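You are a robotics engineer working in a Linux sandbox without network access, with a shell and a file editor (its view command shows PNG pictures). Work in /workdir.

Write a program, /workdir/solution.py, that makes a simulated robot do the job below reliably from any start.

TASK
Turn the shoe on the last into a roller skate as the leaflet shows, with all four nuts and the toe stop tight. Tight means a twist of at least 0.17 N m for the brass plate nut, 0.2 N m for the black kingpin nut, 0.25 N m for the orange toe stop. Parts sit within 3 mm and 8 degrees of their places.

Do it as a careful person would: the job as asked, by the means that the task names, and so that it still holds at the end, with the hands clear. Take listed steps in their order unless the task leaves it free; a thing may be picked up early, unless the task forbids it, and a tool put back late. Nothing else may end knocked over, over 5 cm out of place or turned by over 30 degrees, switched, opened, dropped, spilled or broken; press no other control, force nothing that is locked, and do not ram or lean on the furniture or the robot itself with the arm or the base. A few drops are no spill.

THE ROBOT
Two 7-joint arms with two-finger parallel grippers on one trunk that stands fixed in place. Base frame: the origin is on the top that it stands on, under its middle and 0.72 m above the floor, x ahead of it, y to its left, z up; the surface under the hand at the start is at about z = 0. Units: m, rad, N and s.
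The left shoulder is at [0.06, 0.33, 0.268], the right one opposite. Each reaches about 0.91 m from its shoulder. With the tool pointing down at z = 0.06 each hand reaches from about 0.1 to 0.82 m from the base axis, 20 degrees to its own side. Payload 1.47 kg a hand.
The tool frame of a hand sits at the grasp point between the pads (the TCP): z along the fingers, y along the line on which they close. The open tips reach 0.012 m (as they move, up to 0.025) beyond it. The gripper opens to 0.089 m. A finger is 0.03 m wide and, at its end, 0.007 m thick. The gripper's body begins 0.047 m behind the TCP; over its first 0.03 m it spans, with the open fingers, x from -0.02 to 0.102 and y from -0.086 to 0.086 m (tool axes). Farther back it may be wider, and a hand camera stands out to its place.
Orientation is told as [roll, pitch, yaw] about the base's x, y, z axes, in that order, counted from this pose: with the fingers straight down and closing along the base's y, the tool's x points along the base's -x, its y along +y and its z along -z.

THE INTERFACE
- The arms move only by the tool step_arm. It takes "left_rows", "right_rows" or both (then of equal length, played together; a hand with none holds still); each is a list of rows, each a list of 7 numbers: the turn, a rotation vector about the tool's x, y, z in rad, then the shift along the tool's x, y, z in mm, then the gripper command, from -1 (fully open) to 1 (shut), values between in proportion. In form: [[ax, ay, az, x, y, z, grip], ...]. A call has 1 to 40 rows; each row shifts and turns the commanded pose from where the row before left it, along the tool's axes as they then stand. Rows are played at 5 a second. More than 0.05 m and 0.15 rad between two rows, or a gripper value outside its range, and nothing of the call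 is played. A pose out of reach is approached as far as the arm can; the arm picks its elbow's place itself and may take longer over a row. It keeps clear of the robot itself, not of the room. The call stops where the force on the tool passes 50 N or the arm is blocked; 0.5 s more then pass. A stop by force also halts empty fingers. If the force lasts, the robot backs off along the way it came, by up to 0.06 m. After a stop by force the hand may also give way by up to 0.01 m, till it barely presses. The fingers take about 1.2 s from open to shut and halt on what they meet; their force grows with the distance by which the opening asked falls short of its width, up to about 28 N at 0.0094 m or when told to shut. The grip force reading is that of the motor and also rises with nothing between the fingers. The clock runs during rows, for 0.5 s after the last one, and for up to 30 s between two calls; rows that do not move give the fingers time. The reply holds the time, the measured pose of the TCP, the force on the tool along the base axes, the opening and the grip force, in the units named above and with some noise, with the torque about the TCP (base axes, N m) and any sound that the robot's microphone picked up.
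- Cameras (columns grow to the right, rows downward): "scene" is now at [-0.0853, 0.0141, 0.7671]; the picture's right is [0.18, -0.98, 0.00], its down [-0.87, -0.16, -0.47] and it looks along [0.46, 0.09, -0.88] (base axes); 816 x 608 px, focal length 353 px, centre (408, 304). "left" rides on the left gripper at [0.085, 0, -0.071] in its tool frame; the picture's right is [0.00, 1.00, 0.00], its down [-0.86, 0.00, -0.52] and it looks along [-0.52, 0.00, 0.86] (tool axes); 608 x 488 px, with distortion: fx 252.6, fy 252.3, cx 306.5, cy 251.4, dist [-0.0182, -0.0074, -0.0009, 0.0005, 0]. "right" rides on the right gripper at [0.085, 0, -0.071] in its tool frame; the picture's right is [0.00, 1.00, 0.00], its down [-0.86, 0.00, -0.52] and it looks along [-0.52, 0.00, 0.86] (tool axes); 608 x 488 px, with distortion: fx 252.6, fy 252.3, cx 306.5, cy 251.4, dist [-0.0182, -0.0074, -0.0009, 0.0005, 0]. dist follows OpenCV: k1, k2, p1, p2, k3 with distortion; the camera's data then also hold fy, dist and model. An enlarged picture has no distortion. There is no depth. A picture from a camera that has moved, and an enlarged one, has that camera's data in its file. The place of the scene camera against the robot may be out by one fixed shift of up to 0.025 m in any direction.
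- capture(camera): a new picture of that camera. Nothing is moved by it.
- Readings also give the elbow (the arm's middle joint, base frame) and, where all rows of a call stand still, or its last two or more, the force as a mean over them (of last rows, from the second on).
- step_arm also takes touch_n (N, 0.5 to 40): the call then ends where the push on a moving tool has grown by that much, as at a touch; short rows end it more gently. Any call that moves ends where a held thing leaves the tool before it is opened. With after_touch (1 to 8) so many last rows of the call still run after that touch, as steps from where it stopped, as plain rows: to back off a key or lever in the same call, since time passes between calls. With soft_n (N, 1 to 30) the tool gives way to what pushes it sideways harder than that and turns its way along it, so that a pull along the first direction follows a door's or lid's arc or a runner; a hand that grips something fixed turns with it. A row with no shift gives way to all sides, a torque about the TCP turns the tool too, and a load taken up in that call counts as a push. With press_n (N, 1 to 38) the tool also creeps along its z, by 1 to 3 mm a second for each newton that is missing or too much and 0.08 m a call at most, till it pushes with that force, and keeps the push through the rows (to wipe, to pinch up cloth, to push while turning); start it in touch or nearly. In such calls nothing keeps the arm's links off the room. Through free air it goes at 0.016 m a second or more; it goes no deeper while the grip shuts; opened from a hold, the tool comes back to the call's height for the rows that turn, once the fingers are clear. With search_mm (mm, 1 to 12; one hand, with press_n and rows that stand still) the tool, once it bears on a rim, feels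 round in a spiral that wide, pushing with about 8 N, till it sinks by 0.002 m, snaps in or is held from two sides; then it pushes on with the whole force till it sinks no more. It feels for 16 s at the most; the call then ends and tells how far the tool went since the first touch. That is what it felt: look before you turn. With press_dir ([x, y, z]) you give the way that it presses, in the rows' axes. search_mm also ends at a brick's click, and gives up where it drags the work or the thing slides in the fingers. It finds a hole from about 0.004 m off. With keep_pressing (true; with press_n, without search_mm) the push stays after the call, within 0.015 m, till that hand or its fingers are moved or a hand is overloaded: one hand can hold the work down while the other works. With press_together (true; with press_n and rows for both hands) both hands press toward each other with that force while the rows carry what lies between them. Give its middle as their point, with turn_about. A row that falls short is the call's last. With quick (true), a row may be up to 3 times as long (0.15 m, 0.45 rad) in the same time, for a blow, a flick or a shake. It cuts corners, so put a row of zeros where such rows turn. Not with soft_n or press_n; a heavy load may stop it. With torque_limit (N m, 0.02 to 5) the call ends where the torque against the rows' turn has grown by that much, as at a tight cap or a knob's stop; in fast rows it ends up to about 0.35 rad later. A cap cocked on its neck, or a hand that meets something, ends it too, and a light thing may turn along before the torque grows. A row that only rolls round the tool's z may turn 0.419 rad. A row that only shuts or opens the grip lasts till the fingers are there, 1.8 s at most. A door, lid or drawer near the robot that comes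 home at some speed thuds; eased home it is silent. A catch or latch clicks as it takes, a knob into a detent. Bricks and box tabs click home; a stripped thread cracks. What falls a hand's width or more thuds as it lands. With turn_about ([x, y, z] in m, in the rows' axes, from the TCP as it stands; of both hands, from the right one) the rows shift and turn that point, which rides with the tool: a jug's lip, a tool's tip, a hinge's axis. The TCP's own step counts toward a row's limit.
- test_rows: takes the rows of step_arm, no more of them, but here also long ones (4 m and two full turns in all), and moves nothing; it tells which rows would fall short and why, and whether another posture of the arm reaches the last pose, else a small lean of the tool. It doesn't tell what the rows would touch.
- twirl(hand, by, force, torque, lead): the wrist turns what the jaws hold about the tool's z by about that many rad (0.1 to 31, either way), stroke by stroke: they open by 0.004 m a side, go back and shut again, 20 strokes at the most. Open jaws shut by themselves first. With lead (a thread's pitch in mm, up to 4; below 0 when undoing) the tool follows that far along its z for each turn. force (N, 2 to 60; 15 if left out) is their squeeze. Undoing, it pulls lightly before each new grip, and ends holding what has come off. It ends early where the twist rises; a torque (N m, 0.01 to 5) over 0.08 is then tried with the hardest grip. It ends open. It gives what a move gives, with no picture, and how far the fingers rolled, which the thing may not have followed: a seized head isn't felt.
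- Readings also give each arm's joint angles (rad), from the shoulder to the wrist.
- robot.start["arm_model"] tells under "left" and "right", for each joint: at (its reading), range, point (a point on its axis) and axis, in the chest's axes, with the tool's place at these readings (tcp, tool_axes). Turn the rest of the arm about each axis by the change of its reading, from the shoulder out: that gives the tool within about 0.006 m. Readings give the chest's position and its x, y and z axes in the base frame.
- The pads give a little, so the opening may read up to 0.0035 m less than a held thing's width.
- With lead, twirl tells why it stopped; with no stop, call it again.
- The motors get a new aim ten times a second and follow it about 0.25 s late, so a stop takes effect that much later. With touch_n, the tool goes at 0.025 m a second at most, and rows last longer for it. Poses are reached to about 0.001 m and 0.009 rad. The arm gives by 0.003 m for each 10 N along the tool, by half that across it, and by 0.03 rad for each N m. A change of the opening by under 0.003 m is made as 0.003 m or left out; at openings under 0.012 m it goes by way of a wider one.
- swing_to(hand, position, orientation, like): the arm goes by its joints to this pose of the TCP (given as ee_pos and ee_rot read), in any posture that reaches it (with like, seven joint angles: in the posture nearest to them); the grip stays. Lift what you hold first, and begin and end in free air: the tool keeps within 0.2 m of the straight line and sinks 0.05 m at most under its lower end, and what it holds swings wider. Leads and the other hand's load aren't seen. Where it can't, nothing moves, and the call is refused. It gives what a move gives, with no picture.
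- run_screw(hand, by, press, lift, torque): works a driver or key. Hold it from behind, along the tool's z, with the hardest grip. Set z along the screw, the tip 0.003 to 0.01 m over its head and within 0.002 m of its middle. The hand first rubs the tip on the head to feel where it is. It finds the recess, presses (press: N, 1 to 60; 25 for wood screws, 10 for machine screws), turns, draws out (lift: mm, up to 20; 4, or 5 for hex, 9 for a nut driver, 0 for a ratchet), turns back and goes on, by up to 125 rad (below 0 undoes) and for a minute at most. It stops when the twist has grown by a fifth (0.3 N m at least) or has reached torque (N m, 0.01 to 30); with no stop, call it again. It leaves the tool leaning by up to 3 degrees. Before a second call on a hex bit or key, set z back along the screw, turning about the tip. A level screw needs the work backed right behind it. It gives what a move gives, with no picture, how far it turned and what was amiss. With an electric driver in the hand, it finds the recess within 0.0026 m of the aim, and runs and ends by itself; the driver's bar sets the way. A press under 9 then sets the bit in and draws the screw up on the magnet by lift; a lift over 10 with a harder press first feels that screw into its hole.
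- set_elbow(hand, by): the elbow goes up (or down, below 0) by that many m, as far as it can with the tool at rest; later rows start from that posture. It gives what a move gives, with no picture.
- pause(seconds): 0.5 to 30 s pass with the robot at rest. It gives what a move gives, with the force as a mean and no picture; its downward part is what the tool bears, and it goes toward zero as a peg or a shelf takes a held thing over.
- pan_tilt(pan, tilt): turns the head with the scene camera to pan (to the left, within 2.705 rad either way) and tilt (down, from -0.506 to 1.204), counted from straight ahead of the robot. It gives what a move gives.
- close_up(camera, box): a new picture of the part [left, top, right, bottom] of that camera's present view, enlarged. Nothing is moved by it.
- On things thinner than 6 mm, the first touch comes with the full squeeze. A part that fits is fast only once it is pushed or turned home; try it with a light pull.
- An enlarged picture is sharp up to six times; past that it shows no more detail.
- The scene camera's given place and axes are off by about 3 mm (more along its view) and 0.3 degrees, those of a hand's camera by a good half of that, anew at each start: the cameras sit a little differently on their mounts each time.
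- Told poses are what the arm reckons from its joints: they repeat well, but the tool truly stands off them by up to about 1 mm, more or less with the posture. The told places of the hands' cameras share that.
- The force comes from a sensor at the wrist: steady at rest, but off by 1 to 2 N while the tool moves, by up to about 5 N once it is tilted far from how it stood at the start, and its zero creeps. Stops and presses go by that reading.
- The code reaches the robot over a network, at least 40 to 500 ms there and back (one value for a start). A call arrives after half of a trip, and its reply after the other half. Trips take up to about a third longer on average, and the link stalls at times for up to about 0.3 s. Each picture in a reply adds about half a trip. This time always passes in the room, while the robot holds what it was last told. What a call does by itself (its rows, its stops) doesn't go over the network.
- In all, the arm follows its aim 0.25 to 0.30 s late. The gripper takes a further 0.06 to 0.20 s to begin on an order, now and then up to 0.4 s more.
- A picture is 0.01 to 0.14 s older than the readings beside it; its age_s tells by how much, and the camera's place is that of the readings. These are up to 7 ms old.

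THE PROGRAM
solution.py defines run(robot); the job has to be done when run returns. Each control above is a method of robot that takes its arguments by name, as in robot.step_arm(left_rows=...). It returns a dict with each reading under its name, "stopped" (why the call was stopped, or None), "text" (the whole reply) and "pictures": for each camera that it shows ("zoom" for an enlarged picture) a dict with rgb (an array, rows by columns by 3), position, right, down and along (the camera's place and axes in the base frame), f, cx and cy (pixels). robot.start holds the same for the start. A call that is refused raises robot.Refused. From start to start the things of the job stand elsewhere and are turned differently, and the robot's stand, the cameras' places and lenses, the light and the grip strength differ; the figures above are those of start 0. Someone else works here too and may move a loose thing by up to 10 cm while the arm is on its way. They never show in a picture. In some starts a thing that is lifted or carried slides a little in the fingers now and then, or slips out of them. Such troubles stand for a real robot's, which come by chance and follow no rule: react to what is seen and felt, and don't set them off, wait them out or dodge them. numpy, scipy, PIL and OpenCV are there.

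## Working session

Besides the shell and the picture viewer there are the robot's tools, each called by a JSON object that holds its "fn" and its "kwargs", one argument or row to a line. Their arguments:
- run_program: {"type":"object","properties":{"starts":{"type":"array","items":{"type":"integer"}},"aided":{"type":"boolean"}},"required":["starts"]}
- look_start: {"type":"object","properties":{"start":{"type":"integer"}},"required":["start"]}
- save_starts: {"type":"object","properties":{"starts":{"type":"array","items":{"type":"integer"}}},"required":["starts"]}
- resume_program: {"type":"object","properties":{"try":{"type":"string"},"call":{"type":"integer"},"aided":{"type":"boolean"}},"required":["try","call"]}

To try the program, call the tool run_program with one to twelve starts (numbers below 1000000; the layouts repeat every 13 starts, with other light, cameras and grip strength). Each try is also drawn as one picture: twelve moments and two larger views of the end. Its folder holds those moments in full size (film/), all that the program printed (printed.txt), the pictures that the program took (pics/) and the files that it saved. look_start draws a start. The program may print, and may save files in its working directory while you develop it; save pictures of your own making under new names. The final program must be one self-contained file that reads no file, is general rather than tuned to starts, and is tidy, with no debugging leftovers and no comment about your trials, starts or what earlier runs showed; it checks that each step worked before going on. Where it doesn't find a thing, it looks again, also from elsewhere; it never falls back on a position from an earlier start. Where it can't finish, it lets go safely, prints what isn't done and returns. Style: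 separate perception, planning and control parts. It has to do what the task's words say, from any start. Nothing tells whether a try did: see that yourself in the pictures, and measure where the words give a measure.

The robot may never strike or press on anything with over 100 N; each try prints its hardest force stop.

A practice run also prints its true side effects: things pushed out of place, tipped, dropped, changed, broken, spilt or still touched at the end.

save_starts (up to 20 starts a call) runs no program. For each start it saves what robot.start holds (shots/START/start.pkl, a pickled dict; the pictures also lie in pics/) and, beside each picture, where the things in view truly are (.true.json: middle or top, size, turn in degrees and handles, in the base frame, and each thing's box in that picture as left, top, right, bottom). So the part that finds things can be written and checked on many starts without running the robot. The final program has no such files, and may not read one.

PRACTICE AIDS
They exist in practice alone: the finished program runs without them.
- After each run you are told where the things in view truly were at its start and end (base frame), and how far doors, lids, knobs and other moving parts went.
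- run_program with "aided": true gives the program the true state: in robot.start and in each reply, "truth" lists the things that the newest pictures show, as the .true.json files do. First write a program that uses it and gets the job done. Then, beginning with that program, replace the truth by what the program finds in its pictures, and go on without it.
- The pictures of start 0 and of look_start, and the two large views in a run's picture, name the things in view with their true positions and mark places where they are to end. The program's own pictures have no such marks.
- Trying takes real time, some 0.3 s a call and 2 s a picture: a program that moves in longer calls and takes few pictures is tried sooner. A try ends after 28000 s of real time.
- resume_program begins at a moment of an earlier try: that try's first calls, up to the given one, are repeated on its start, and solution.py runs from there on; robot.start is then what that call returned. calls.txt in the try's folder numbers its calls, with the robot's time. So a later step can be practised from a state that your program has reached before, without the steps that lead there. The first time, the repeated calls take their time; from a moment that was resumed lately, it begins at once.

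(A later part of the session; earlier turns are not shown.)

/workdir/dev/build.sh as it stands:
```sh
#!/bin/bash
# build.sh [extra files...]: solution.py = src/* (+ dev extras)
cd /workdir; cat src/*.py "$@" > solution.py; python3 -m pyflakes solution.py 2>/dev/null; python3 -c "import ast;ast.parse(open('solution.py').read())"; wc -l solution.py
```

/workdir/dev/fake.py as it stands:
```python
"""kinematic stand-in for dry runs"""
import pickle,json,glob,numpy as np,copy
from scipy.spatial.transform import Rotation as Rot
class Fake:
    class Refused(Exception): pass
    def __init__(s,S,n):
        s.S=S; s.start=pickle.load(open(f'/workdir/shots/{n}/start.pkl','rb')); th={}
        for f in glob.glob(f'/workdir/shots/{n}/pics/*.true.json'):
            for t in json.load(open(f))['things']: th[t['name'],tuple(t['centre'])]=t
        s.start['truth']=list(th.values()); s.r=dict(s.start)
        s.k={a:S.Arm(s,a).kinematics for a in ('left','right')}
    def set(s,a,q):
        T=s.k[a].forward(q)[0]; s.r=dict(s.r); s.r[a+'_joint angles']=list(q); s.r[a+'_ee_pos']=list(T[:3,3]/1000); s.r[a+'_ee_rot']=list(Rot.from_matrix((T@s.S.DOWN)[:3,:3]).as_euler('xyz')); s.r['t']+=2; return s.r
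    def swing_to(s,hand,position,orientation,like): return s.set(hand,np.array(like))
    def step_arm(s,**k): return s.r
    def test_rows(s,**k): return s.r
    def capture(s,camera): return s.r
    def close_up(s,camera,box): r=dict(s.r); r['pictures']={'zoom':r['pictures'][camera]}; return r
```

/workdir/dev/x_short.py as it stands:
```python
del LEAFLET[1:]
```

```bash
cd /workdir; cat > dev/x_res.py <<'EOF'


# DEV ONLY: a resumed start may hold no pictures
_run2 = _run
def _run(robot):
    start = dict(robot.start); pics = dict(start.get('pictures') or {})
    for c in ('left', 'right', 'scene'):
        if c not in pics: pics[c] = robot.capture(camera=c)['pictures'][c]
    start['pictures'] = pics; robot.start = start; STATE['limit'] = 800
    _run2(robot)
EOF
dev/build.sh dev/debug.py dev/x_short.py dev/x_res.py; cd dev; export OMP_NUM_THREADS=1; (python3 t_plan.py 13 14 15 16 17 18 > /tmp/p1.txt 2>&1 &  python3 t_plan.py 19 20 21 22 24 25 > /tmp/p2.txt 2>&1; wait); cat /tmp/p1.txt /tmp/p2.txt | cut -c1-170 | tail -60
```

```text
2292 solution.py
LAYOUT 0 15
  brass nut at t [176.1 221.   17.8] 6 l c4.5 tilt11 lean8 at[ 3.   0.  21.2] op33 ru85 sw-0.9 gap7.6 direct sg6.6 18.1s
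  white cushion  [360.3 132.9  17. ] 0 l c4.0 tilt15 lean15 at[ 3.   0.  23.7] op34 ru85 sw0.0 gap6.8 direct sg2.8 5.1s
  black nut at t [280.2 228.8  17.3] 0 l c4.9 tilt15 lean15 at[ 3.   0.  23.3] op37 ru85 sw0.0 gap3.8 direct sg9.1 7.1s
LAYOUT 1 15
  red cushion at [477.2 359.4  11.4] 32 l c1.4 tilt32 lean0 at[ 3.   0.  21.6] op36 ru85 sw0.0 gap30.0 direct sg4.4 0.8s
  truck at the t [ 205.8 -199.7   37.9] 24 r c7.7 tilt1 lean25 at[ 0.  47.  35.9] op41 ru100 sw0.0 gap18.1 put | l c7.8 tilt1 lean25 at[ 0.  47.  35.9] op41 ru100 sw0.0 g
  white cushion  [474.7  14.   11.8] 44 l c2.5 tilt36 lean8 at[ 3.   0.  21.7] op34 ru85 sw0.0 gap30.0 direct sg1.6 1.3s
  white cushion  [181.9 292.4  17. ] 0 l c4.9 tilt20 lean20 at[10.   0.  21.7] op34 ru85 sw0.0 gap12.1 direct sg1.4 15.2s
  black nut at t [474.6 238.   12.8] 41 l c1.8 tilt41 lean0 at[ 3.   0.  21.3] op37 ru85 sw0.0 gap30.0 direct sg6.4 0.9s
LAYOUT 2 15
  brass nut at t [363.1 484.2  10.4] 89 l c14.1 tilt59 lean30 at[-10.    0.   21.2] op33 ru85 sw0.0 gap30.0 put | right none 27.9s
LAYOUT 3 15
  truck at the t [ 317.9 -263.2   38. ] 24 r c7.4 tilt1 lean25 at[  0.  -47.   35.9] op41 ru100 sw0.0 gap30.0 put | l c7.7 tilt1 lean25 at[ -0.  -47.   35.9] op41 ru100 s
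  black nut at t [175.9 310.9  17.3] 0 l c5.4 tilt15 lean15 at[ 3.   0.  23.3] op37 ru85 sw0.9 gap19.4 direct sg9.1 | r c13.8 tilt30 lean30 at[10.   0.  23.3] op37 ru85 s
LAYOUT 4 15
  brass nut at t [184.  321.5  17. ] 0 l c5.9 tilt15 lean15 at[ 3.   0.  23.2] op33 ru85 sw0.9 gap19.9 direct sg6.0 | r c13.1 tilt30 lean30 at[10.   0.  23.2] op33 ru85 s
LAYOUT 5 15
  brass nut at t [477.1  75.1  11. ] 37 l c2.3 tilt29 lean8 at[ 3.   0.  21.2] op33 ru85 sw0.0 gap30.0 direct sg5.8 1.4s
  red cushion at [484.4 393.7  11.9] 89 l c16.0 tilt37 lean52 at[ 3.   0.  21.6] op36 ru85 sw0.0 gap30.0 put | right none 34.0s
  red cushion at [235.5 478.8  12.2] 39 l c1.6 tilt39 lean0 at[ 3.   0.  21.6] op36 ru85 sw0.0 gap25.6 direct sg4.4 0.7s
  white cushion  [175.3 102.4  17. ] 0 l c4.3 tilt15 lean15 at[-4.   0.  23.7] op34 ru85 sw0.0 gap11.0 direct sg2.8 5.7s
LAYOUT 6 15
  black nut at t [196.3 360.7  17.3] 0 l c4.7 tilt20 lean20 at[10.   0.  21.3] op37 ru85 sw0.0 gap25.7 direct sg7.2 24.5s
LAYOUT 7 15
  brass nut at t [172.6 194.1  17. ] 0 l c5.8 tilt4 lean4 at[-10.    0.   21.2] op33 ru85 sw0.9 gap2.7 direct sg5.9 | r c29.1 tilt64 lean64 at[-10.    0.   24.4] op28 ru8
  truck at the h [ 399.1 -374.5   35.6] 50 r c4.2 tilt50 lean0 at[-14.    0.   22.2] op26 ru100 sw0.0 gap30.0 direct sg1.8 0.4s
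LAYOUT 8 15
  brass nut at t [175.3 154.5  17. ] 0 l c5.5 tilt8 lean8 at[-10.    0.   21.2] op33 ru105 sw0.9 gap6.9 direct sg4.8 | right none 39.7s
  truck at the t [ 325.4 -148.2   38. ] 24 r c7.6 tilt1 lean25 at[ -0.  -47.   35.9] op41 ru100 sw0.0 gap30.0 put | l c7.7 tilt1 lean25 at[ 0.  47.  35.9] op41 ru100 sw0.
  black nut at t [476.8 208.8  12.3] 90 l c15.9 tilt38 lean52 at[ 3.   0.  21.3] op37 ru85 sw0.0 gap30.0 put | r c21.3 tilt0 lean90 at[-10.    0.   21.3] op37 ru85 sw0.0 
  black nut at t [176.6 261.   17.3] 0 l c4.9 tilt20 lean20 at[10.   0.  21.3] op37 ru85 sw0.0 gap18.6 direct sg8.6 20.5s
  toe stop [ 240.7 -436.6   16. ] 180 r c31.5 tilt60 lean120 at[-3.1  0.  16.4] op54 ru100 sw0.0 gap30.0 put | l c34.2 tilt45 lean135 at[-4.3  0.  14.8] op54 ru100 sw0.0 
LAYOUT 9 15
  brass nut at t [477.  140.9  11. ] 37 l c2.7 tilt37 lean0 at[ 3.   0.  23.2] op33 ru85 sw0.0 gap23.2 direct sg6.4 2.1s
  truck at the h [ 320.5 -332.3   38.1] 24 r c7.4 tilt1 lean25 at[  0.  -47.   35.9] op41 ru100 sw0.0 gap30.0 put | l c7.8 tilt1 lean25 at[ -0.  -47.   35.9] op41 ru100 s
  white cushion  [182.1 230.3  17. ] 0 l c4.6 tilt8 lean8 at[-4.   0.  21.7] op34 ru85 sw0.9 gap7.5 direct sg1.6 20.8s
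LAYOUT 11 15
  red cushion at [196.5 308.4  17. ] 0 l c4.8 tilt20 lean20 at[10.   0.  21.6] op36 ru85 sw0.0 gap23.4 direct sg3.2 26.5s
  truck at the t [ 217.1 -193.    38. ] 24 r c8.3 tilt11 lean35 at[-0.  47.  35.9] op41 ru100 sw0.0 gap14.4 put | l c8.5 tilt11 lean35 at[-0.  47.  35.9] op41 ru100 sw0.0
  white cushion  [274.7 438.2  10.8] 90 l c14.2 tilt60 lean30 at[-10.    0.   21.7] op34 ru85 sw0.0 gap29.2 put | r c36.6 tilt47 lean135 at[-10.    0.   23.7] op29 ru85 s
LAYOUT 12 15
  white cushion  [196.9 322.6  17. ] 0 l c4.8 tilt20 lean20 at[10.   0.  21.7] op34 ru85 sw0.0 gap24.4 direct sg1.4 24.2s
  black nut at t [198.  236.2  17.3] 0 l c4.1 tilt4 lean4 at[ 3.   0.  21.3] op37 ru85 sw0.9 gap3.9 direct sg6.8 12.4s
```

{"fn": "resume_program", "kwargs": {
  "try": "021_start93",
  "call": 83,
  "aided": true
}}

```text
start 93: the program ran to its end; ended at 803 s after 497 calls; force stops 0; side effects: none; picture: runs/023_start93/film.png
truly, at the start (base frame, m): blue skate plate middle [0.412, 0.053, 0.049], turned 90.0 degrees; red truck cushion middle [0.203, 0.292, 0.017], turned 139.0 degrees; skate truck middle [0.272, -0.181, 0.038], turned 90.0 degrees; white truck cushion middle [0.459, 0.281, 0.017], turned 137.0 degrees; cushion retainer middle [0.287, 0.369, 0.021], turned 90.0 degrees; red truck cushion middle [0.24, 0.396, 0.017], turned 64.0 degrees; skate truck middle [0.298, -0.359, 0.034], turned 91.0 degrees; white truck cushion middle [0.332, 0.369, 0.017], turned 19.0 degrees; cushion retainer middle [0.287, 0.431, 0.021], turned 90.0 degrees; green toe spacer middle [0.184, -0.127, 0.016], turned 84.0 degrees; brass plate nut middle [0.364, 0.484, 0.01], turned 179.0 degrees; black kingpin nut middle [0.385, 0.23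, 0.017], turned 37.0 degrees; brass plate nut middle [0.431, 0.406, 0.017], turned -152.0 degrees; black kingpin nut middle [0.442, 0.349, 0.017], turned -121.0 degrees; orange toe stop middle [0.42, -0.362, 0.027], turned -30.0 degrees; skate shoe middle [0.267, 0.05, 0.09], turned 90.0 degrees
truly, at the end (base frame, m): blue skate plate middle [0.288, -0.157, 0.085], turned 81.0 degrees; red truck cushion middle [0.203, 0.292, 0.017], turned 139.0 degrees; skate truck middle [0.272, -0.181, 0.038], turned 90.0 degrees; white truck cushion middle [0.459, 0.281, 0.017], turned 137.0 degrees; cushion retainer middle [0.287, 0.369, 0.021], turned 90.0 degrees; red truck cushion middle [0.24, 0.396, 0.017], turned 64.0 degrees; skate truck middle [0.298, -0.359, 0.034], turned 91.0 degrees; white truck cushion middle [0.332, 0.369, 0.017], turned 19.0 degrees; cushion retainer middle [0.287, 0.431, 0.021], turned 90.0 degrees; green toe spacer middle [0.184, -0.127, 0.016], turned 84.0 degrees; brass plate nut middle [0.364, 0.484, 0.01], turned 179.0 degrees; black kingpin nut middle [0.385, 0.23, 0.017], turned 37.0 degrees; brass plate nut middle [0.431, 0.406, 0.017], turned -152.0 degrees; black kingpin nut middle [0.442, 0.349, 0.017], turned -121.0 degrees; orange toe stop middle [0.42, -0.362, 0.027], turned -30.0 degrees; skate shoe middle [0.267, 0.05, 0.09], turned 90.0 degrees
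646 plate: the plate is no longer where it was seen
794 plate: the plate is no longer where it was seen
t', 2700): raise TimeoutError('dev time limit')
                                              ^^^^^^^^^^^^^^^^^^^^^^^^^^^^^^^^^^^^
TimeoutError: dev time limit

end 802.8 cpu 410
```

```bash
cd /workdir; grep -v "  \. " runs/023_start93/log.txt | grep -v "find_studs" | cut -c1-190 | grep -v "identify [2-9]" | head -70
```

```text
[3 0] find_sole [351.5  86.4 151. ] -93.6 q 0.53 cpu 0.3
[3 0] find_sole [266.1  53.4 151. ] 92.3 q 0.31 cpu 0.2
[3 0] find_sole [256.  38. 151.] 89.6 q 0.70 cpu 0.3
[5 130] find_sole [268.2  35.6 151. ] 90.5 q 0.59 cpu 0.2
[13 140] calibrate [265.8  34.3 151. ] 90.14 cam [-0.2  0.7  2.3] dis 0.69 cpu 0.0
[17 148] find_sole [265.1  31.7 151. ] 89.1 q 0.54 cpu 0.2
[25 160] calibrate [266.4  34.3 151. ] 89.97 cam [-0.3  0.8 -1. ] dis 0.46 cpu 0.0
[37 177] identify 1 at [ 242.4 -191.7   20. ] x1 -> truck [ 270.2 -175.9   38.2] tilt 1 hd -90 q 0.61 ERR [-1.8  0.1  0.1] true tilt 1 yaw 90.0 cpu 1.8
[38 177] identify 1 at [ 416.4 -371.7   20. ] x1 -> toe stop [ 418.4 -361.9   27. ] tilt 0 hd 0 q 0.73 ERR [-1.6  0.1  0. ] true tilt 0 yaw -30.0 cpu 0.5
[51 199] identify 1 at [ 270.2 -175.9   38.2] x1 -> truck [ 271.3 -174.7   38. ] tilt 1 hd -90 q 0.45 ERR [-0.7  1.3 -0.1] true tilt 1 yaw 90.0 cpu 2.1
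[58 216] identify 1 at [ 301.8 -363.6   20. ] x1 -> truck [ 296.  -353.8   38. ] tilt 38 hd -89 q 0.66 ERR [-1.9  1.2  1. ] true tilt 38 yaw 91.0 cpu 2.0
[59 216] identify 1 at [ 177.8 -175.6   20. ] x1 -> None cpu 2.0
[60 216] identify 1 at [ 207.8 -373.6   20. ] x1 -> None cpu 2.0
[105 272] identify 1 at [ 174.4 -183.7   20. ] x1 -> None cpu 1.9
[146 311] identify 1 at [ 296.  -353.8   38. ] x1 -> truck [ 296.9 -354.3   38.1] tilt 38 hd -89 q 0.69 ERR [-1.1  0.8  1. ] true tilt 38 yaw 91.0 cpu 1.8
[147 311] identify 1 at [ 389.8 -359.6   20. ] x1 -> None cpu 1.8
[148 311] identify 1 at [ 418.4 -361.9   27. ] x1 -> toe stop [ 419.2 -361.4   27. ] tilt 0 hd 0 q 0.77 ERR [-0.8  0.6  0. ] true tilt 0 yaw -30.0 cpu 0.5
[160 328] identify 1 at [ 296.9 -354.3   38.1] x1 -> truck [ 296.8 -355.2   38.1] tilt 39 hd -89 q 0.66 ERR [-1.2 -0.1  1. ] true tilt 38 yaw 91.0 cpu 2.0
[167 339] identify 1 at [ 266.2 -184.7   86.6] x1 -> None cpu 3.4
[168 339] identify 1 at [233.8 -85.6  20. ] x1 -> None cpu 3.1
[169 339] identify 1 at [ 296.8 -355.2   38.1] x1 -> truck [ 297.2 -353.3   37.9] tilt 38 hd -89 q 0.65 ERR [-0.7  1.8  0.8] true tilt 38 yaw 91.0 cpu 1.8
[170 339] identify 1 at [ 265.8 -179.6   20. ] x1 -> truck [ 270.8 -175.6   38.3] tilt 2 hd -90 q 0.47 ERR [-1.2  0.4  0.1] true tilt 1 yaw 90.0 cpu 1.8
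[171 339] identify 1 at [ 361.8 -179.6   20. ] x1 -> None cpu 1.8
[172 339] identify 1 at [ 159.8 -189.6   20. ] x1 -> None cpu 2.1
[342 531] identify 1 at [ 270.8 -175.6   38.3] x1 -> None cpu 1.9
[343 531] identify 1 at [ 171.8 -179.6   20. ] x1 -> None cpu 1.7
[344 531] identify 1 at [ 265.8 -179.6   20. ] x1 -> None cpu 1.8
[359 553] identify 1 at [ 419.2 -361.4   27. ] x1 -> toe stop [ 419.2 -361.5   27. ] tilt 0 hd 0 q 0.84 ERR [-0.8  0.5 -0. ] true tilt 0 yaw -30.0 cpu 0.5
[368 561] identify 1 at [ 297.2 -353.3   37.9] x1 -> truck [ 296.8 -354.5   38.2] tilt 38 hd -89 q 0.70 ERR [-1.1  0.6  1.1] true tilt 38 yaw 91.0 cpu 2.0
[369 561] identify 1 at [ 207.8 -357.6   20. ] x1 -> None cpu 1.8
[404 609] identify 1 at [287.8 -81.7 160. ] x1 -> None cpu 2.9
[405 609] identify 1 at [ 269.8 -229.6   20. ] x1 -> None cpu 3.4
[425 609] search 14 known; missing ['truck'] cpu 293.5
[431 636] identify 1 at [ 265.6 -186.7   84.7] x1 -> plate [ 266.4 -185.1   86.8] tilt 129 hd 81 q 0.58 ERR [-2.   2.4 -1.1] true tilt 127 yaw 81.0 cpu 3.3
[431 636] best_grasp R plate c 15.8 at [ 295.5 -184.2  110.3] tilt 57 lean 90 held [-10.9  -3.   35.7] op 18 cpu 0.2
[431 636] best_grasp L plate c 18.3 at [ 292.  -174.1  114.9] tilt 42 lean 90 held [ 2.8  3.  39.3] op 18 cpu 0.2
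[434 646] identify 1 at [ 266.4 -185.1   86.8] x2 -> None cpu 5.8
[434 646] ## plate: the plate is no longer where it was seen
[436 654] find_on_pin plate [ 0.5 -0.2  1.7] [-0.6 -1.7 -0.2] q 0.10 ERR [-22.2 213.4  96.9] true tilt 127 yaw 81.0 cpu 0.8
[438 660] find_on_pin plate [-0.2  0.3 -0.4] [ 0.  -0.4  0.8] q 0.13 ERR [-22.8 213.4  94.3] true tilt 127 yaw 81.0 cpu 0.9
[438 660] look_at_pin plate h -0.4 q 0.13 cpu 1.8
[441 662] identify 1 at [ 247.8 -117.6   20. ] x1 -> None cpu 3.4
[442 662] identify 1 at [ 253.8 -157.6   20. ] x1 -> None cpu 3.3
[443 662] identify 1 at [ 265.8 -169.6   20. ] x1 -> truck [ 271.  -176.2   38.1] tilt 2 hd -90 q 0.45 ERR [-0.9 -0.2 -0. ] true tilt 1 yaw 90.0 cpu 1.9
[444 662] identify 1 at [ 361.8 -171.6   20. ] x1 -> None cpu 1.9
[445 662] identify 1 at [ 163.8 -169.6   20. ] x1 -> None cpu 2.1
[453 696] identify 1 at [ 165.8 -201.6   20. ] x1 -> None cpu 2.5
[454 696] identify 1 at [ 361.8 -187.6   20. ] x1 -> None cpu 2.4
[459 715] identify 1 at [ 259.8 -233.6   20. ] x1 -> None cpu 3.4
[460 715] identify 1 at [ 197.8 -363.6   20. ] x1 -> None cpu 2.2
[461 715] identify 1 at [ 391.8 -353.6   20. ] x1 -> None cpu 2.2
[480 764] identify 1 at [283.8 -93.7 160. ] x1 -> None cpu 2.8
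[481 764] identify 1 at [ 293.8 -161.6   20. ] x1 -> None cpu 3.0
[482 764] identify 1 at [ 175.8 -181.6   20. ] x1 -> None cpu 1.8
[483 764] identify 1 at [ 377.8 -187.6   20. ] x1 -> None cpu 2.0
[484 764] search 14 known; missing ['truck'] cpu 86.9
[494 783] identify 1 at [ 266.9 -185.1   85. ] x1 -> plate [ 266.  -185.8   85.6] tilt 128 hd 81 q 0.50 ERR [-1.5  1.1 -1.7] true tilt 127 yaw 81.0 cpu 3.2
[494 783] best_grasp R plate c 15.7 at [ 294.4 -185.5  110. ] tilt 55 lean 90 held [-10.9  -3.   35.7] op 18 cpu 0.1
[494 783] best_grasp L plate c 18.2 at [ 291.  -175.4  114.4] tilt 40 lean 90 held [ 2.8  3.  39.3] op 18 cpu 0.2
[496 794] identify 1 at [ 266.  -185.8   85.6] x2 -> None cpu 5.7
[496 794] ## plate: the plate is no longer where it was seen
[498 803] Traceback (most recent call last):
  File "solution.py", line 2279, in run
    try: _run(Proxy(robot))
         ~~~~^^^^^^^^^^^^^^
  File "solution.py", line 2292, in _run
    _run2(robot)
    ~~~~~^^^^^^^
  File "solution.py", line 2209, in run
    assemble(bench)
```

```bash
cd /workdir; cat src/c2_finding.py
```

```text
# =================================================================================================
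# Perception: finding the shoe and the loose parts
# =================================================================================================

FAINTLY, PLAINLY, SURELY = 0.29, 0.55, 0.65         # the quality of a sighting


@dataclass(eq=False)
class Thing:
    part: Part
    pose: np.ndarray
    quality: float = 1.0                                # how well it was seen
    failed: list = field(default_factory=list)          # the tool poses that did not get it

    @property
    def place(self):
        return place_of(self.pose)

    @property
    def points(self):
        return carry(self.pose, self.part.shape.skin)

    @property
    def rough(self):
        """Its place, and its heading if it has one."""
        lengthwise = {PLATE: X, TRUCK: Y}.get(self.part, Z)
        heading = Z if self.part in ROUND else self.pose[:3, :3] @ lengthwise * (1, 1, 0)
        return shift(*self.place) @ aligning(lengthwise, heading)

    @property
    def width(self):
        """How far apart it keeps the jaws, if it is a load in the tool's frame."""
        widths = {(TRUCK, "y"): WHEEL_WIDTH, (PLATE, "x"): KINGPIN_WIDTH, (PLATE, "z"): PLATE_THICKNESS}
        return widths.get((self.part, "xyz"[np.argmax(np.abs(self.pose[1, :3]))]), self.part.width)

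    def overlaps(self, other):
        return any(length((a.points - b.place)[:, :2]).min() < 5 for a, b in ((self, other), (other, self)))

    def correct(self, seen):
        """Takes over a new sighting; which end of a ring is its top is known better from before."""
        top = self.pose[:3, 2]
        remembered = self.part in RINGS and abs(seen.pose[:3, 2] @ top) > 0.6
        self.pose, self.quality = facing(seen.pose, top) if remembered else seen.pose, seen.quality


def find_sole(picture, middle, reach):
    """The best match for the rim of the sole, however it is turned."""
    poses = [shift(*middle[:2], SOLE_TOP) @ turn(Z, yaw) for yaw in range(0, 360, 6)]
    fits = [fit_shape(SOLE, fit.pose, [picture], (30, 30, 0.1, 0.1, 0.1, 10), 4)
            for fit in search_shape(SOLE, poses, picture, reach, 3.0)[:6]]
    return max(fits, key=lambda fit: fit.quality)


def find_studs(picture, shoe):
    """The shoe's pose by its two studs, near an expected one."""
    poses = [shoe @ turn(Z, yaw) @ shift(z=z) for yaw in (-2, 0, 2) for z in (-3.5, 0, 3.5)]
    start = search_shape(STUDS, poses, picture, 12, 0.4)[0].pose
    return fit_shape(STUDS, start, [picture], (10, 10, 10, 0.02, 0.02, 5), 0.8, prior=shoe)


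def calibrate(sightings):
    """From (tool, shoe as seen) pairs: the shoe's pose, the camera's error in the tool's frame,
    and how far the sightings disagree."""
    matrix = np.vstack([np.c_[X, Y, -tool[:3, :3]] for tool, _ in sightings])
    seen = np.concatenate([place_of(shoe) - SOLE_TOP * Z for _, shoe in sightings])
    answer = np.linalg.lstsq(matrix, seen, rcond=None)[0]
    along = sum(shoe[:3, 0] for _, shoe in sightings) * (1, 1, 0)
    return shift(*answer[:2], SOLE_TOP) @ aligning(X, along), answer[2:], np.abs(matrix @ answer - seen).max()


def board_tint(picture, ground):
    """The gains that give the board its own colour in a picture, or None if too little shows."""
    points = BOARD.skin(20)
    points = carry(ground.shoe, points[points[:, 2] == FLOOR])
    points = points[picture.shows(points)]
    return BOARD_COLOUR / np.median(picture.colours(points), 0) if len(points) > 40 else None


def has_colour(part, rgb):
    """Which pixels have a part's colour, and not that of the sole's tread."""
    hsv = cv2.cvtColor(np.float32(rgb).reshape(-1, 1, 3), cv2.COLOR_RGB2HSV).reshape(np.shape(rgb))
    hsv[..., 0] = (hsv[..., 0] + 40) % 360 - 40
    own, tread = (((low <= hsv) & (hsv <= high)).all(-1) for low, high in map(np.transpose, (part.colour, TREAD_COLOUR)))
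    return own & ~tread


def peaks_of(scores, least, apart):
    """The (row, column) of each summit of a map, the highest first."""
    summits = (scores >= least) & (scores == cv2.dilate(scores, np.ones((apart, apart))))
    cells = []
    for cell in sorted(zip(*np.nonzero(summits)), key=lambda cell: -scores[cell]):
        if all(length(np.subtract(cell, other)) > apart / 2 for other in cells):
            cells.append(cell)
    return cells


def in_range(picture, points):
    """Which points a picture shows well enough to tell whether a small part lies there."""
    offsets = points - picture.eye
    return picture.frames(points, 14) & (length(offsets[..., :2]) < -0.9 * offsets[..., 2])


def ground_view(picture, ground):
    """The board and the table around it, as if seen from above."""
    view = TopView(picture, carry(ground.shoe, (np.mean(BOARD_X), np.mean(BOARD_Y), FLOOR + 9)), 540, 2.0)
    view.searched = view.shown & ground.over(BOARD, view.points, 120)
    return view


def sole_view(picture, ground):
    view = TopView(picture, carry(ground.shoe, 9 * Z), 280, 2.0)
    view.searched = view.shown & ground.over(SOLE_DECK, view.points, 5)
    return view


def find_spots(view, least):
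    """Places in a top view where something the size of a ring differs from all around it."""
    levels = np.log(cv2.GaussianBlur(view.rgb, (0, 0), 0.7) + 25)
    look = levels - 0.55 * levels.mean(2, keepdims=True)
    differences = []
    for angle in range(0, 360, 20):
        inner, near, far = (np.roll(look, np.rint(turn(Z, angle)[:2, 0] * radius / view.pixel).astype(int), (0, 1))
                            for radius in (7.5, 14.5, 19))
        differences.append(np.maximum(length(inner - near), length(inner - far)))
    scores = cv2.GaussianBlur(np.sort(differences, axis=0)[1:5].mean(0), (0, 0), 0.8) * view.searched
    return [shift(*view.points[cell]) for cell in peaks_of(scores, least, 11)]


def find_patches(part, view):
    """Rough poses of a large part, by where a top view has its colour in its outline."""
    mask = (has_colour(part, view.rgb) & view.shown).astype(np.float32)
    outline = Shape(*part.shape.solids[:2])
    count = int(1.15 * np.abs(outline.skin).max() / view.pixel) + 6
    cells = view.pixel * np.stack(np.meshgrid(*[np.arange(-count, count + 1)] * 2, [1.0]), -1)[:, :, 0]
    yaws, scores = [0] if part is TOE_STOP else range(0, 180, 10), []
    for yaw in yaws:
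        inside = outline.holds(carry(turn(Z, -yaw), cells)).astype(np.float32)
        around = cv2.dilate(inside, np.ones((11, 11))) - cv2.dilate(inside, np.ones((5, 5)))
        scores.append(cv2.filter2D(mask, -1, inside / inside.sum() - around / around.sum()) * view.searched)
    return [shift(*view.points[cell]) @ turn(Z, yaws[np.argmax([layer[cell] for layer in scores])])
            for cell in peaks_of(np.max(scores, axis=0), 0.3 if part is PLATE else 0.45, 21)]


def ways_to_lie(part):
    """Groups of turns in which a part may lie, as (turns, whether they lie dead flat, how many of
    them are worth fitting, how far they are trusted)."""
    def turns(tilts, yaws, slants=(0,)):
        return [turn(Z, yaw) @ turn(X, slant) @ turn(Y, tilt) for tilt in tilts for yaw in yaws for slant in slants]

    if part is PLATE:                       # its ends look much alike, and a patch may be only a piece of it
        return [([shift(x + end / 4) @ way for x in (-45, 0, 45) for way in turns([0], (end - 4, end, end + 4), slants)],
                 flat, len(slants), 1.0 if flat else 0.9)
                for end in (0, 180) for flat, slants in ((True, [0]), (False, [0]), (False, [-17, 17]), (False, [-112, 112]))]
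    if part is TRUCK:
        return [(turns((TRUCK_DROOP, 5, 42), (0, -7, 7, 180, 173, 187), (0, -7, 7)), False, 4, 0.9),
                *((turns((droop, droop - 22), (-3, 3, 177, 183)), False, 2, 0.85) for droop in range(-20, -220, -45))]
    upright, leaning = turns([0], [0]), turns([36], range(0, 360, 30))
    if part is TOE_STOP:
        return [(upright, True, 1, 1.0), (turns([180], [0]), True, 1, 1.0), (upright + leaning, False, 2, 0.9),
                (turns([144], range(0, 360, 30)), False, 1, 0.9), (turns([85], range(0, 360, 15)), False, 3, 0.9)]
    return [(upright, True, 1, 1.0), (upright + leaning + turns([90], range(0, 180, 20)), False, 3, 0.9)]


def rested(part, pose, picture, ground):
    """A pose slid along the line of sight until the part lies on the ground."""
    for _ in range(2):
        pose = moved_to(pose, picture.onto_level(place_of(pose), pose[2, 3] - ground.gap(part.shape, pose)))
    return pose


def colour_share(part, pose, picture):
    """The share of a part's visible surface that has the part's colour, or is all glare."""
    points = part.shape.skin[::1 + len(part.shape.skin) // 400]
    points = carry(pose, points[part.shape.in_sight(points, carry(inverse(pose), picture.eye))])
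    colours = picture.colours(points)
    suits = np.maximum(has_colour(part, colours), ((colours / picture.tint).max(1) > 245) * (part is BRASS) * 0.5)
    return np.sum(suits * picture.shows(points)) / max(picture.shows(points).sum(), 1)


def agreement(pose, picture):
    """From 0 to 1: how well the plate's outline and its colour in a picture cover one another."""
    coloured = has_colour(PLATE, picture.rgb[::2, ::2])
    body = carry(pose, PLATE.shape.skin[PLATE.shape.skin[:, 2] < 12])
    outline = cv2.fillConvexPoly(np.zeros(coloured.shape), cv2.convexHull(np.int32(picture.project(body) / 2)), 1)
    covered = np.sum(coloured * outline) / max(np.sum(coloured * cv2.dilate(outline, np.ones((45, 45)))), 1)
    return covered * colour_share(PLATE, pose, picture)


def credence(part, fit, pictures):
    """How far a fit is to be believed, by its edges and its colour."""
    if part is PLATE:
        return fit.quality * np.mean([np.interp(agreement(fit.pose, picture), (0.3, 0.85), (0.6, 1.2))
                                      for picture in pictures])
    if part is TRUCK:
        return fit.quality
    colours = np.mean([min(1, 0.1 + 1.4 * colour_share(part, fit.pose, picture)) for picture in pictures])
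    return fit.quality * colours * (1.25 if part in (BRASS, BLACK) else 1)      # knurled rims blur


def distinctness(shape, pose, picture):
    """From 0 to 1: how far a shape shows whole, with edges every way, and stands out all round."""
    points, tangents = picture.edges_of(shape, pose)
    if len(points) < 5:
        return 0.0
    points, tangents = carry(pose, points), tangents @ pose[:3, :3].T
    sure = picture.edge_offsets(points, tangents, 0.35)[2] + 1e-6
    ways = unit(picture.project(points + tangents) - picture.project(points))
    evenness = eigvalsh((ways * sure[:, None]).T @ ways, ways.T @ ways + 1e-6 * np.eye(2))[0] / sure.mean()
    wholeness = picture.shows(carry(pose, shape.edges(carry(inverse(pose), picture.eye))[0])).mean()

    hull = cv2.convexHull(np.float32(picture.project(carry(pose, shape.skin))))[:, 0]
    round_trip = np.cumsum(length(hull - np.roll(hull, 1, 0)))
    stations = np.linspace(0, round_trip[-1], 36, endpoint=False)
    rim = np.stack([np.interp(stations, round_trip, values, period=round_trip[-1]) for values in hull.T], -1)
    outward = unit(rim - rim.mean(0)) * picture.focal[0] / length(place_of(pose) - picture.eye)
    inner, outer = np.log(sample(picture.rgb, np.stack([rim - 1.3 * outward, rim + 2 * outward])) + 25)
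    contrast = np.mean(np.minimum(length(inner - outer) / 0.25, 1) ** 2)
    return evenness * wholeness * (0.15 + 0.85 * contrast)


def bedded(part, pose, pictures, ground):
    """A fitted pose, corrected by what is known of things that lie on the ground.

    A ring looks alike from both ends.  Its top is taken to face up or, if it lies on its side,
    away from the board that it has toppled off.
    """
    if part in RINGS:
        pose = facing(pose, Z + 0.5 * ground.outward(place_of(pose)))
    if part in ROUND and abs(pose[2, 2]) > np.cos(np.radians(6)):
        pose = shift(*place_of(pose)) @ turn(Y, 0 if pose[2, 2] > 0 else 180)
    gap = np.inf if part is PLATE and abs(pose[2, 0]) > 0.2 else ground.gap(part.shape, pose)
    if len(pictures) == 1 and abs(gap) < 7:
        return rested(part, pose, pictures[0], ground)
    return shift(z=-gap) @ pose if -5 < gap < 2.5 else pose


def locate(part, rough, pictures, ground, before=None):
    """The part as it lies near a rough pose, by one picture or more; before is how it lay earlier."""
    last, pixel = pictures[-1], 0.6 if part in RINGS else 1.2
    reach = 13 if part in RINGS else 23 if part is PLATE else 15
    starts, things = [] if before is None else [(before, False, 0.7)], []
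    for turns, flat, count, trust in ways_to_lie(part):
        poses = [rested(part, rough @ way, last, ground) for way in turns]
        starts += [(rested(part, slid.pose, last, ground), flat, trust)
                   for slid in search_shape(part.shape, poses, last, reach, pixel)[:count]]
    for start, flat, trust in starts:
        doubt = (4, 4, 0.5, 0.2, 0.2, 3) if flat else (4, 4, 4, 15, 15, 15)
        fit = fit_shape(part.shape, start, pictures, doubt, 2.5 * pixel)
        quality = trust * credence(part, fit, pictures)
        if part in RINGS:
            quality *= max(distinctness(part.shape, fit.pose, picture) for picture in pictures)
            quality *= np.interp(abs(ground.gap(part.shape, fit.pose)), (3, 7), (1.2, 0.9))
            if fit.pose[2, 3] > SOLE_TOP and abs(fit.pose[2, 2]) < 0.5:         # it would roll off the sole
                quality *= 0.6
        things.append(Thing(part, bedded(part, fit.pose, pictures, ground), quality))
    return max(things, key=lambda thing: thing.quality)


def identify(parts, rough, pictures, ground, before=None):
    """Which of some parts lies at a rough pose, and how; None if none of them does."""
    around = carry(rough, [turn(Z, angle)[:3, 0] * radius for angle in range(0, 360, 15) for radius in (5, 7, 9)])
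    colours = pictures[-1].colours(around)
    things = [locate(part, rough, pictures, ground, before) for part in parts
              if part in LARGE or has_colour(part, colours).mean() > (0.03 if part is BRASS else 0.15)]
    return max((thing for thing in things if thing.quality > 0.36), key=lambda thing: thing.quality, default=None)


def leaning_plates(patch, picture):
    """For each roll of the plate, the pose whose outline best covers a patch of a top view.

    The patch's ends tell on which lines of sight the plate's own ends lie, but not how far off.
    """
    def misfit(pose):
        outline = cv2.convexHull(np.float32(picture.onto_level(carry(pose, slab), patch[0, 2])[:, :2]))
        return 1 - 2 * cv2.intersectConvexConvex(outline, hull)[0] / (cv2.contourArea(outline) + cv2.contourArea(hull))

    slab, hull = PLATE.shape.solids[0].skin(8) - PLATE_MIDDLE, cv2.convexHull(np.float32(patch[:, :2]))
    along = patch @ np.linalg.svd(patch - patch.mean(0), full_matrices=False)[2][0]
    sights = unit([patch[way * along > (way * along).max() - 6].mean(0) - picture.eye for way in (-1, 1)])
    poses = []
    for ratio in np.geomspace(0.45, 2.2, 45):
        ends = sights * [[1], [ratio]]
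        ends = picture.eye + ends * (PLATE_LENGTH - 4) / length(ends[1] - ends[0])
        if ends[:, 2].min() > TABLE_TOP - 20:
            poses.append(shift(*ends.mean(0)) @ aligning(X, ends[1] - ends[0]))
    return [min((pose @ turn(X, roll) for pose in poses), key=misfit) for roll in range(0, 180, 15) if poses]


def find_leaning_plate(picture, view):
    """The plate, however it leans on other things, by the largest patch of its colour; or None."""
    mask = cv2.morphologyEx(np.uint8(has_colour(PLATE, view.rgb) & view.shown), cv2.MORPH_OPEN, np.ones((3, 3)))
    labels = cv2.connectedComponents(mask)[1]
    areas = np.bincount(labels[view.searched & (mask > 0)], minlength=1)
    if areas.max() * view.pixel ** 2 < 2000:
        return None
    fits = [fit_shape(PLATE.shape, pose @ turn(Z, yaw) @ turn(X, roll) @ shift(*-PLATE_MIDDLE), [picture], spread=5)
            for pose in leaning_plates(view.points[labels == areas.argmax()], picture)
            for yaw in (0, 180) for roll in (0, 180)]
    beyond_ends = PLATE_MIDDLE + np.outer((-1, 1), (PLATE_LENGTH / 2 + 12) * X)
    things = [Thing(PLATE, fit.pose, credence(PLATE, fit, [picture])) for fit in fits
              if fit.quality > 0.45 and picture.shows(carry(fit.pose, beyond_ends)).all()]
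    return max((thing for thing in things if thing.quality > SURELY and thing.points[:, 2].min() > TABLE_TOP - 8),
               key=lambda thing: thing.quality, default=None)


def find_in_hand(load, tool, picture):
    """A load as it really sits between the jaws, in the tool's frame."""
    part, expected = load.part, tool @ load.pose
    closing = np.abs(load.pose[1, :3])

    def fit(start, way, angle):
        doubt = np.r_[0.3 + way * (1 - closing), 0.5 + angle * closing + 5 * Y * (part is TRUCK)]
        return fit_shape(part.shape, start, [picture], doubt, 1.2 if part in RINGS else 2.0, prior=expected)

    angles = np.arange(-4, 5) * min(10, 400 / part.size)
    slid = search_shape(part.shape, [expected @ turn(closing, angle) for angle in angles], picture, 10,
                        0.5 if part in RINGS else 1.0)
    firm = fit(expected, 0.6, 2)
    loose = max((fit(start.pose, 4, 20) for start in slid[:3]), key=lambda fit: fit.quality)
    best = loose if loose.quality > max(firm.quality + 0.08, 0.4) else firm
    pose = inverse(tool) @ best.pose
    return Thing(part, moved_to(pose, place_of(pose) * (1, 0, 1)), best.quality)


def find_on_pin(seat, place, picture):
    """The part as it sits on the pin of its seat, at whatever height."""
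    things = []
    for height in np.arange(0, seat.entry + 1, 3):
        fit = fit_shape(seat.part.shape, shift(z=height) @ place, [picture], (0.6, 0.6, 2, 2, 2, 2), 1.2)
        things.append(Thing(seat.part, fit.pose, credence(seat.part, fit, [picture]) * (1.15 if height == 0 else 1)))
    return max(things, key=lambda thing: thing.quality)


def find_on_tip(part, tip, picture):
    """A round part as it hangs cocked on the tip of a pin."""
    poses = [tip @ turn(Z, yaw) @ turn(Y, tilt) for yaw in range(0, 360, 20) for tilt in (22, 45)]
    fits = [fit_shape(part.shape, start.pose, [picture], (3, 3, 3, 12, 12, 12), 1.5)
            for start in search_shape(part.shape, poses, picture, 8, 0.6)[:4]]
    return max((Thing(part, fit.pose, credence(part, fit, [picture])) for fit in fits), key=lambda thing: thing.quality)


class Scene:
    """What is known of the shoe, of what is fitted to it and of the loose parts."""

    def __init__(self, shoe, shoulders):
        self.shoe = shoe
        self.plate = np.eye(4)              # in the shoe's frame
        self.fitted, self.loose = [], []
        self.misses = []                    # the things that could not be taken, once for each try
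        self.trunk = Shape(tube(110, 0, 700), *(tube(diameter, 0, height, shift(*at[:2])) for at in shoulders
                                                for diameter, height in ((126, 330), (160, 26))), step=7)

    @property
    def ground(self):
        return Ground(self.shoe, plated=bool(self.fitted))

    @property
    def skate(self):
        return self.shoe @ self.plate

    @property
    def open_seats(self):
        return [seat for seat in LEAFLET if seat not in self.fitted]

    def place_for(self, seat):
        return self.skate @ seat.pose

    def wanted(self, part):
        return part.count - sum(seat.part is part for seat in self.fitted)

    def lying(self, part):
        return [thing for thing in self.loose if thing.part is part]

    def setbacks(self, thing):
        return sum(miss.part is thing.part and length(miss.place - thing.place) < 15 for miss in self.misses)

    def missing(self, part):
        return sum(self.setbacks(thing) < 2 for thing in self.lying(part)) < self.wanted(part)

    def add(self, thing):
        """Notes a thing.  Of two that would lie in one another, the larger or better seen one stays."""
        def rank(thing):
            return thing.part.size * (thing.part in LARGE), thing.quality

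        rivals = [other for other in self.loose if thing.overlaps(other)]
        if all(rank(thing) > rank(rival) for rival in rivals):
            self.loose = [other for other in self.loose if other not in rivals] + [thing]

    def solids(self, things):
        """(shape, pose) pairs of all that stands fast and of some loose things."""
        return [(self.trunk, np.eye(4)), (STANDS, self.shoe), (SHOE, self.skate), (STUDS, self.skate),
                *((seat.part.shape, self.place_for(seat)) for seat in self.fitted),
                *((thing.part.shape, thing.pose) for thing in things)]
```

```bash
cd /workdir/dev; cat bare.py | head -50; cat t_lean.py | head -30; ls ../runs/023_start93/pics | grep -E "^(42[6-9]|43[0-5]|49[0-7]|5[0-9][0-9])_" | grep png | tr '\n' ' '; grep -n "^\[4\(2[5-9]\|3[0-4]\) " ../runs/023_start93/log.txt | cut -c1-160
```

```text
"""pictures of clean runs (no log): tool pose from the camera data"""
from runs import *
def wides(run):
    fs=sorted((f for f in glob.glob(f'/workdir/runs/{run}/pics/*.png') if not f.split('/')[-1].startswith('000') and 'zoom' not in f),key=lambda f:int(f.split('/')[-1].split('_')[0]))
    return fs
def cam(p): T=S.shift(*p.eye); T[:3,:3]=p.axes.T; return T
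def bare(f,n,tint=None,w=36):
    side='left' if 'left' in f else 'right'; a=runs_A[side]; p=S.Picture(raw(f))
    tool=cam(p)@S.inverse(cam(a.lens))@a.lens_tool
    sc=S.Scene(shoe_of(n),[a.kinematics.shoulder for a in runs_A.values()]); scr=[(S.hand_shape(w,w),tool),*sc.solids([])]
    t=S.board_tint(S.Picture(raw(f),screens=scr),sc.ground) if tint is None else tint
    return S.Picture(raw(f),np.zeros(3),1.0 if t is None else t,scr)
import runs; runs_A=runs._A
if __name__=='__main__':
    fs=wides('021_start93'); ims=[];L=[]
    for f in fs[6:60]:
        p=S.Picture(raw(f))
        if S.in_range(p,np.array([288.,-157,85])): ims.append(cv2.resize(cv2.imread(f),None,fx=.55,fy=.55,interpolation=cv2.INTER_AREA)); L.append(f.split('/')[-1])
    print(L); sheet(ims[:8],4,labels=L)
from bare import *
ims=[];L=[]
g=S.Ground(shoe_of(93))
for k in ['104_right', '111_right', '141_left', '149_right', '157_right', '191_right', '267_left', '302_left', '367_left', '464_right', '520_right', '543_left', '551_left', '558_left', '564_right', '572_right']:
    p=bare(f'/workdir/runs/021_start93/pics/{k}.png',93,w=10); t=time.time()
    th=S.find_leaning_plate(p,S.ground_view(p,g))
    if th is None: print(k,None,'%.1fs'%(time.time()-t)); continue
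    T=th.pose; print(k,S.carry(T,(22.5,0,28.5)),'x',T[:3,0].round(2).tolist(),'z',T[:3,2].round(2).tolist(),'q %.2f a %.2f'%(th.quality,S.agreement(T,p)),'%.1fs'%(time.time()-t))
    ims.append(draw(p,[(S.PLATE.shape,T)],1.2,330)); L.append(k)
sheet(ims,4,labels=L)
426_zoom.png 427_zoom.png 428_zoom.png 429_zoom.png 430_zoom.png 431_zoom.png 432_zoom.png 434_left.png 435_zoom.png 490_zoom.png 491_zoom.png 492_zoom.png 494_right.png 495_zoom.png 496_zoom.png 500_zoom.png 501_zoom.png 502_zoom.png 503_zoom.png 504_zoom.png 505_zoom.png 506_zoom.png 508_right.png 509_zoom.png 510_zoom.png 511_zoom.png 512_zoom.png 514_right.png 515_zoom.png 516_zoom.png 517_zoom.png 518_zoom.png 519_zoom.png 520_zoom.png 521_zoom.png 522_zoom.png 525_right.png 526_zoom.png 527_zoom.png 528_zoom.png 529_zoom.png 530_zoom.png 532_right.png 533_zoom.png 534_zoom.png 535_zoom.png 536_zoom.png 537_zoom.png 538_zoom.png 539_zoom.png 540_zoom.png 541_zoom.png 542_zoom.png 543_zoom.png 544_zoom.png 545_zoom.png 546_zoom.png 547_zoom.png 548_zoom.png 549_zoom.png 550_zoom.png 551_zoom.png 552_zoom.png 553_zoom.png 554_zoom.png 557_right.png 558_zoom.png 559_zoom.png 560_zoom.png 561_zoom.png 564_zoom.png 566_zoom.png 568_zoom.png 570_right.png 571_zoom.png 572_zoom.png 573_zoom.png 575_zoom.png 576_zoom.png 577_zoom.png 578_zoom.png 580_right.png 581_zoom.png 583_right.png 584_zoom.png 585_zoom.png 587_right.png 590_right.png 591_zoom.png 592_zoom.png 593_zoom.png 594_zoom.png 595_zoom.png 598_left.png 748:[425 609]   . close_up [180, 0, 283, 82]
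749:[425 609] identify 6 at [159.8 -55.6  20. ] x1 -> None cpu 0.0
750:[425 609] search 14 known; missing ['truck'] cpu 293.5
751:[426 636]   . swing r 0  [ 296.5 -198.1  223.6] [  0.   0. -20.] F [0.1 0.4 0. ] Tz -0.01 w 35.9 j7 -2.27 
752:[427 636]   . capture 
753:[428 636]   . close_up [248, 69, 352, 152]
754:[428 636] identify 6 at [ 225.8 -177.6   20. ] x1 -> None cpu 0.2
755:[429 636]   . close_up [282, 171, 385, 254]
756:[429 636] identify 6 at [ 337.8 -177.6   20. ] x1 -> None cpu 0.3
757:[430 636]   . close_up [261, 163, 364, 246]
758:[430 636] identify 6 at [ 319.8 -197.6   20. ] x1 -> None cpu 0.3
759:[431 636]   . close_up [42, 0, 608, 454]
760:[431 636] identify 1 at [ 265.6 -186.7   84.7] x1 -> plate [ 266.4 -185.1   86.8] tilt 129 hd 81 q 0.58 ERR [-2.   2.4 -1.1] true tilt 127 yaw 81.0 cpu 3.3
761:[431 636] best_grasp R plate c 15.8 at [ 295.5 -184.2  110.3] tilt 57 lean 90 held [-10.9  -3.   35.7] op 18 cpu 0.2
762:[431 636] best_grasp L plate c 18.3 at [ 292.  -174.1  114.9] tilt 42 lean 90 held [ 2.8  3.  39.3] op 18 cpu 0.2
763:[432 643]   . step_ r 1  [ 296.5 -198.1  223.6] [  0.   0. -20.] F [0.2 0.5 0. ] Tz -0.01 w 18.1 j7 -2.27 
764:[433 646]   . swing r 0  [ 375.4 -211.4  164.6] [-49.  33. -83.] F [-0.7  2.4  0.1] Tz 0.25 w 18.1 j7 -1.97 
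765:[434 646]   . close_up [39, 14, 505, 388]
766:[434 646] identify 1 at [ 266.4 -185.1   86.8] x2 -> None cpu 5.8
767:[434 646] ## plate: the plate is no longer where it was seen
```

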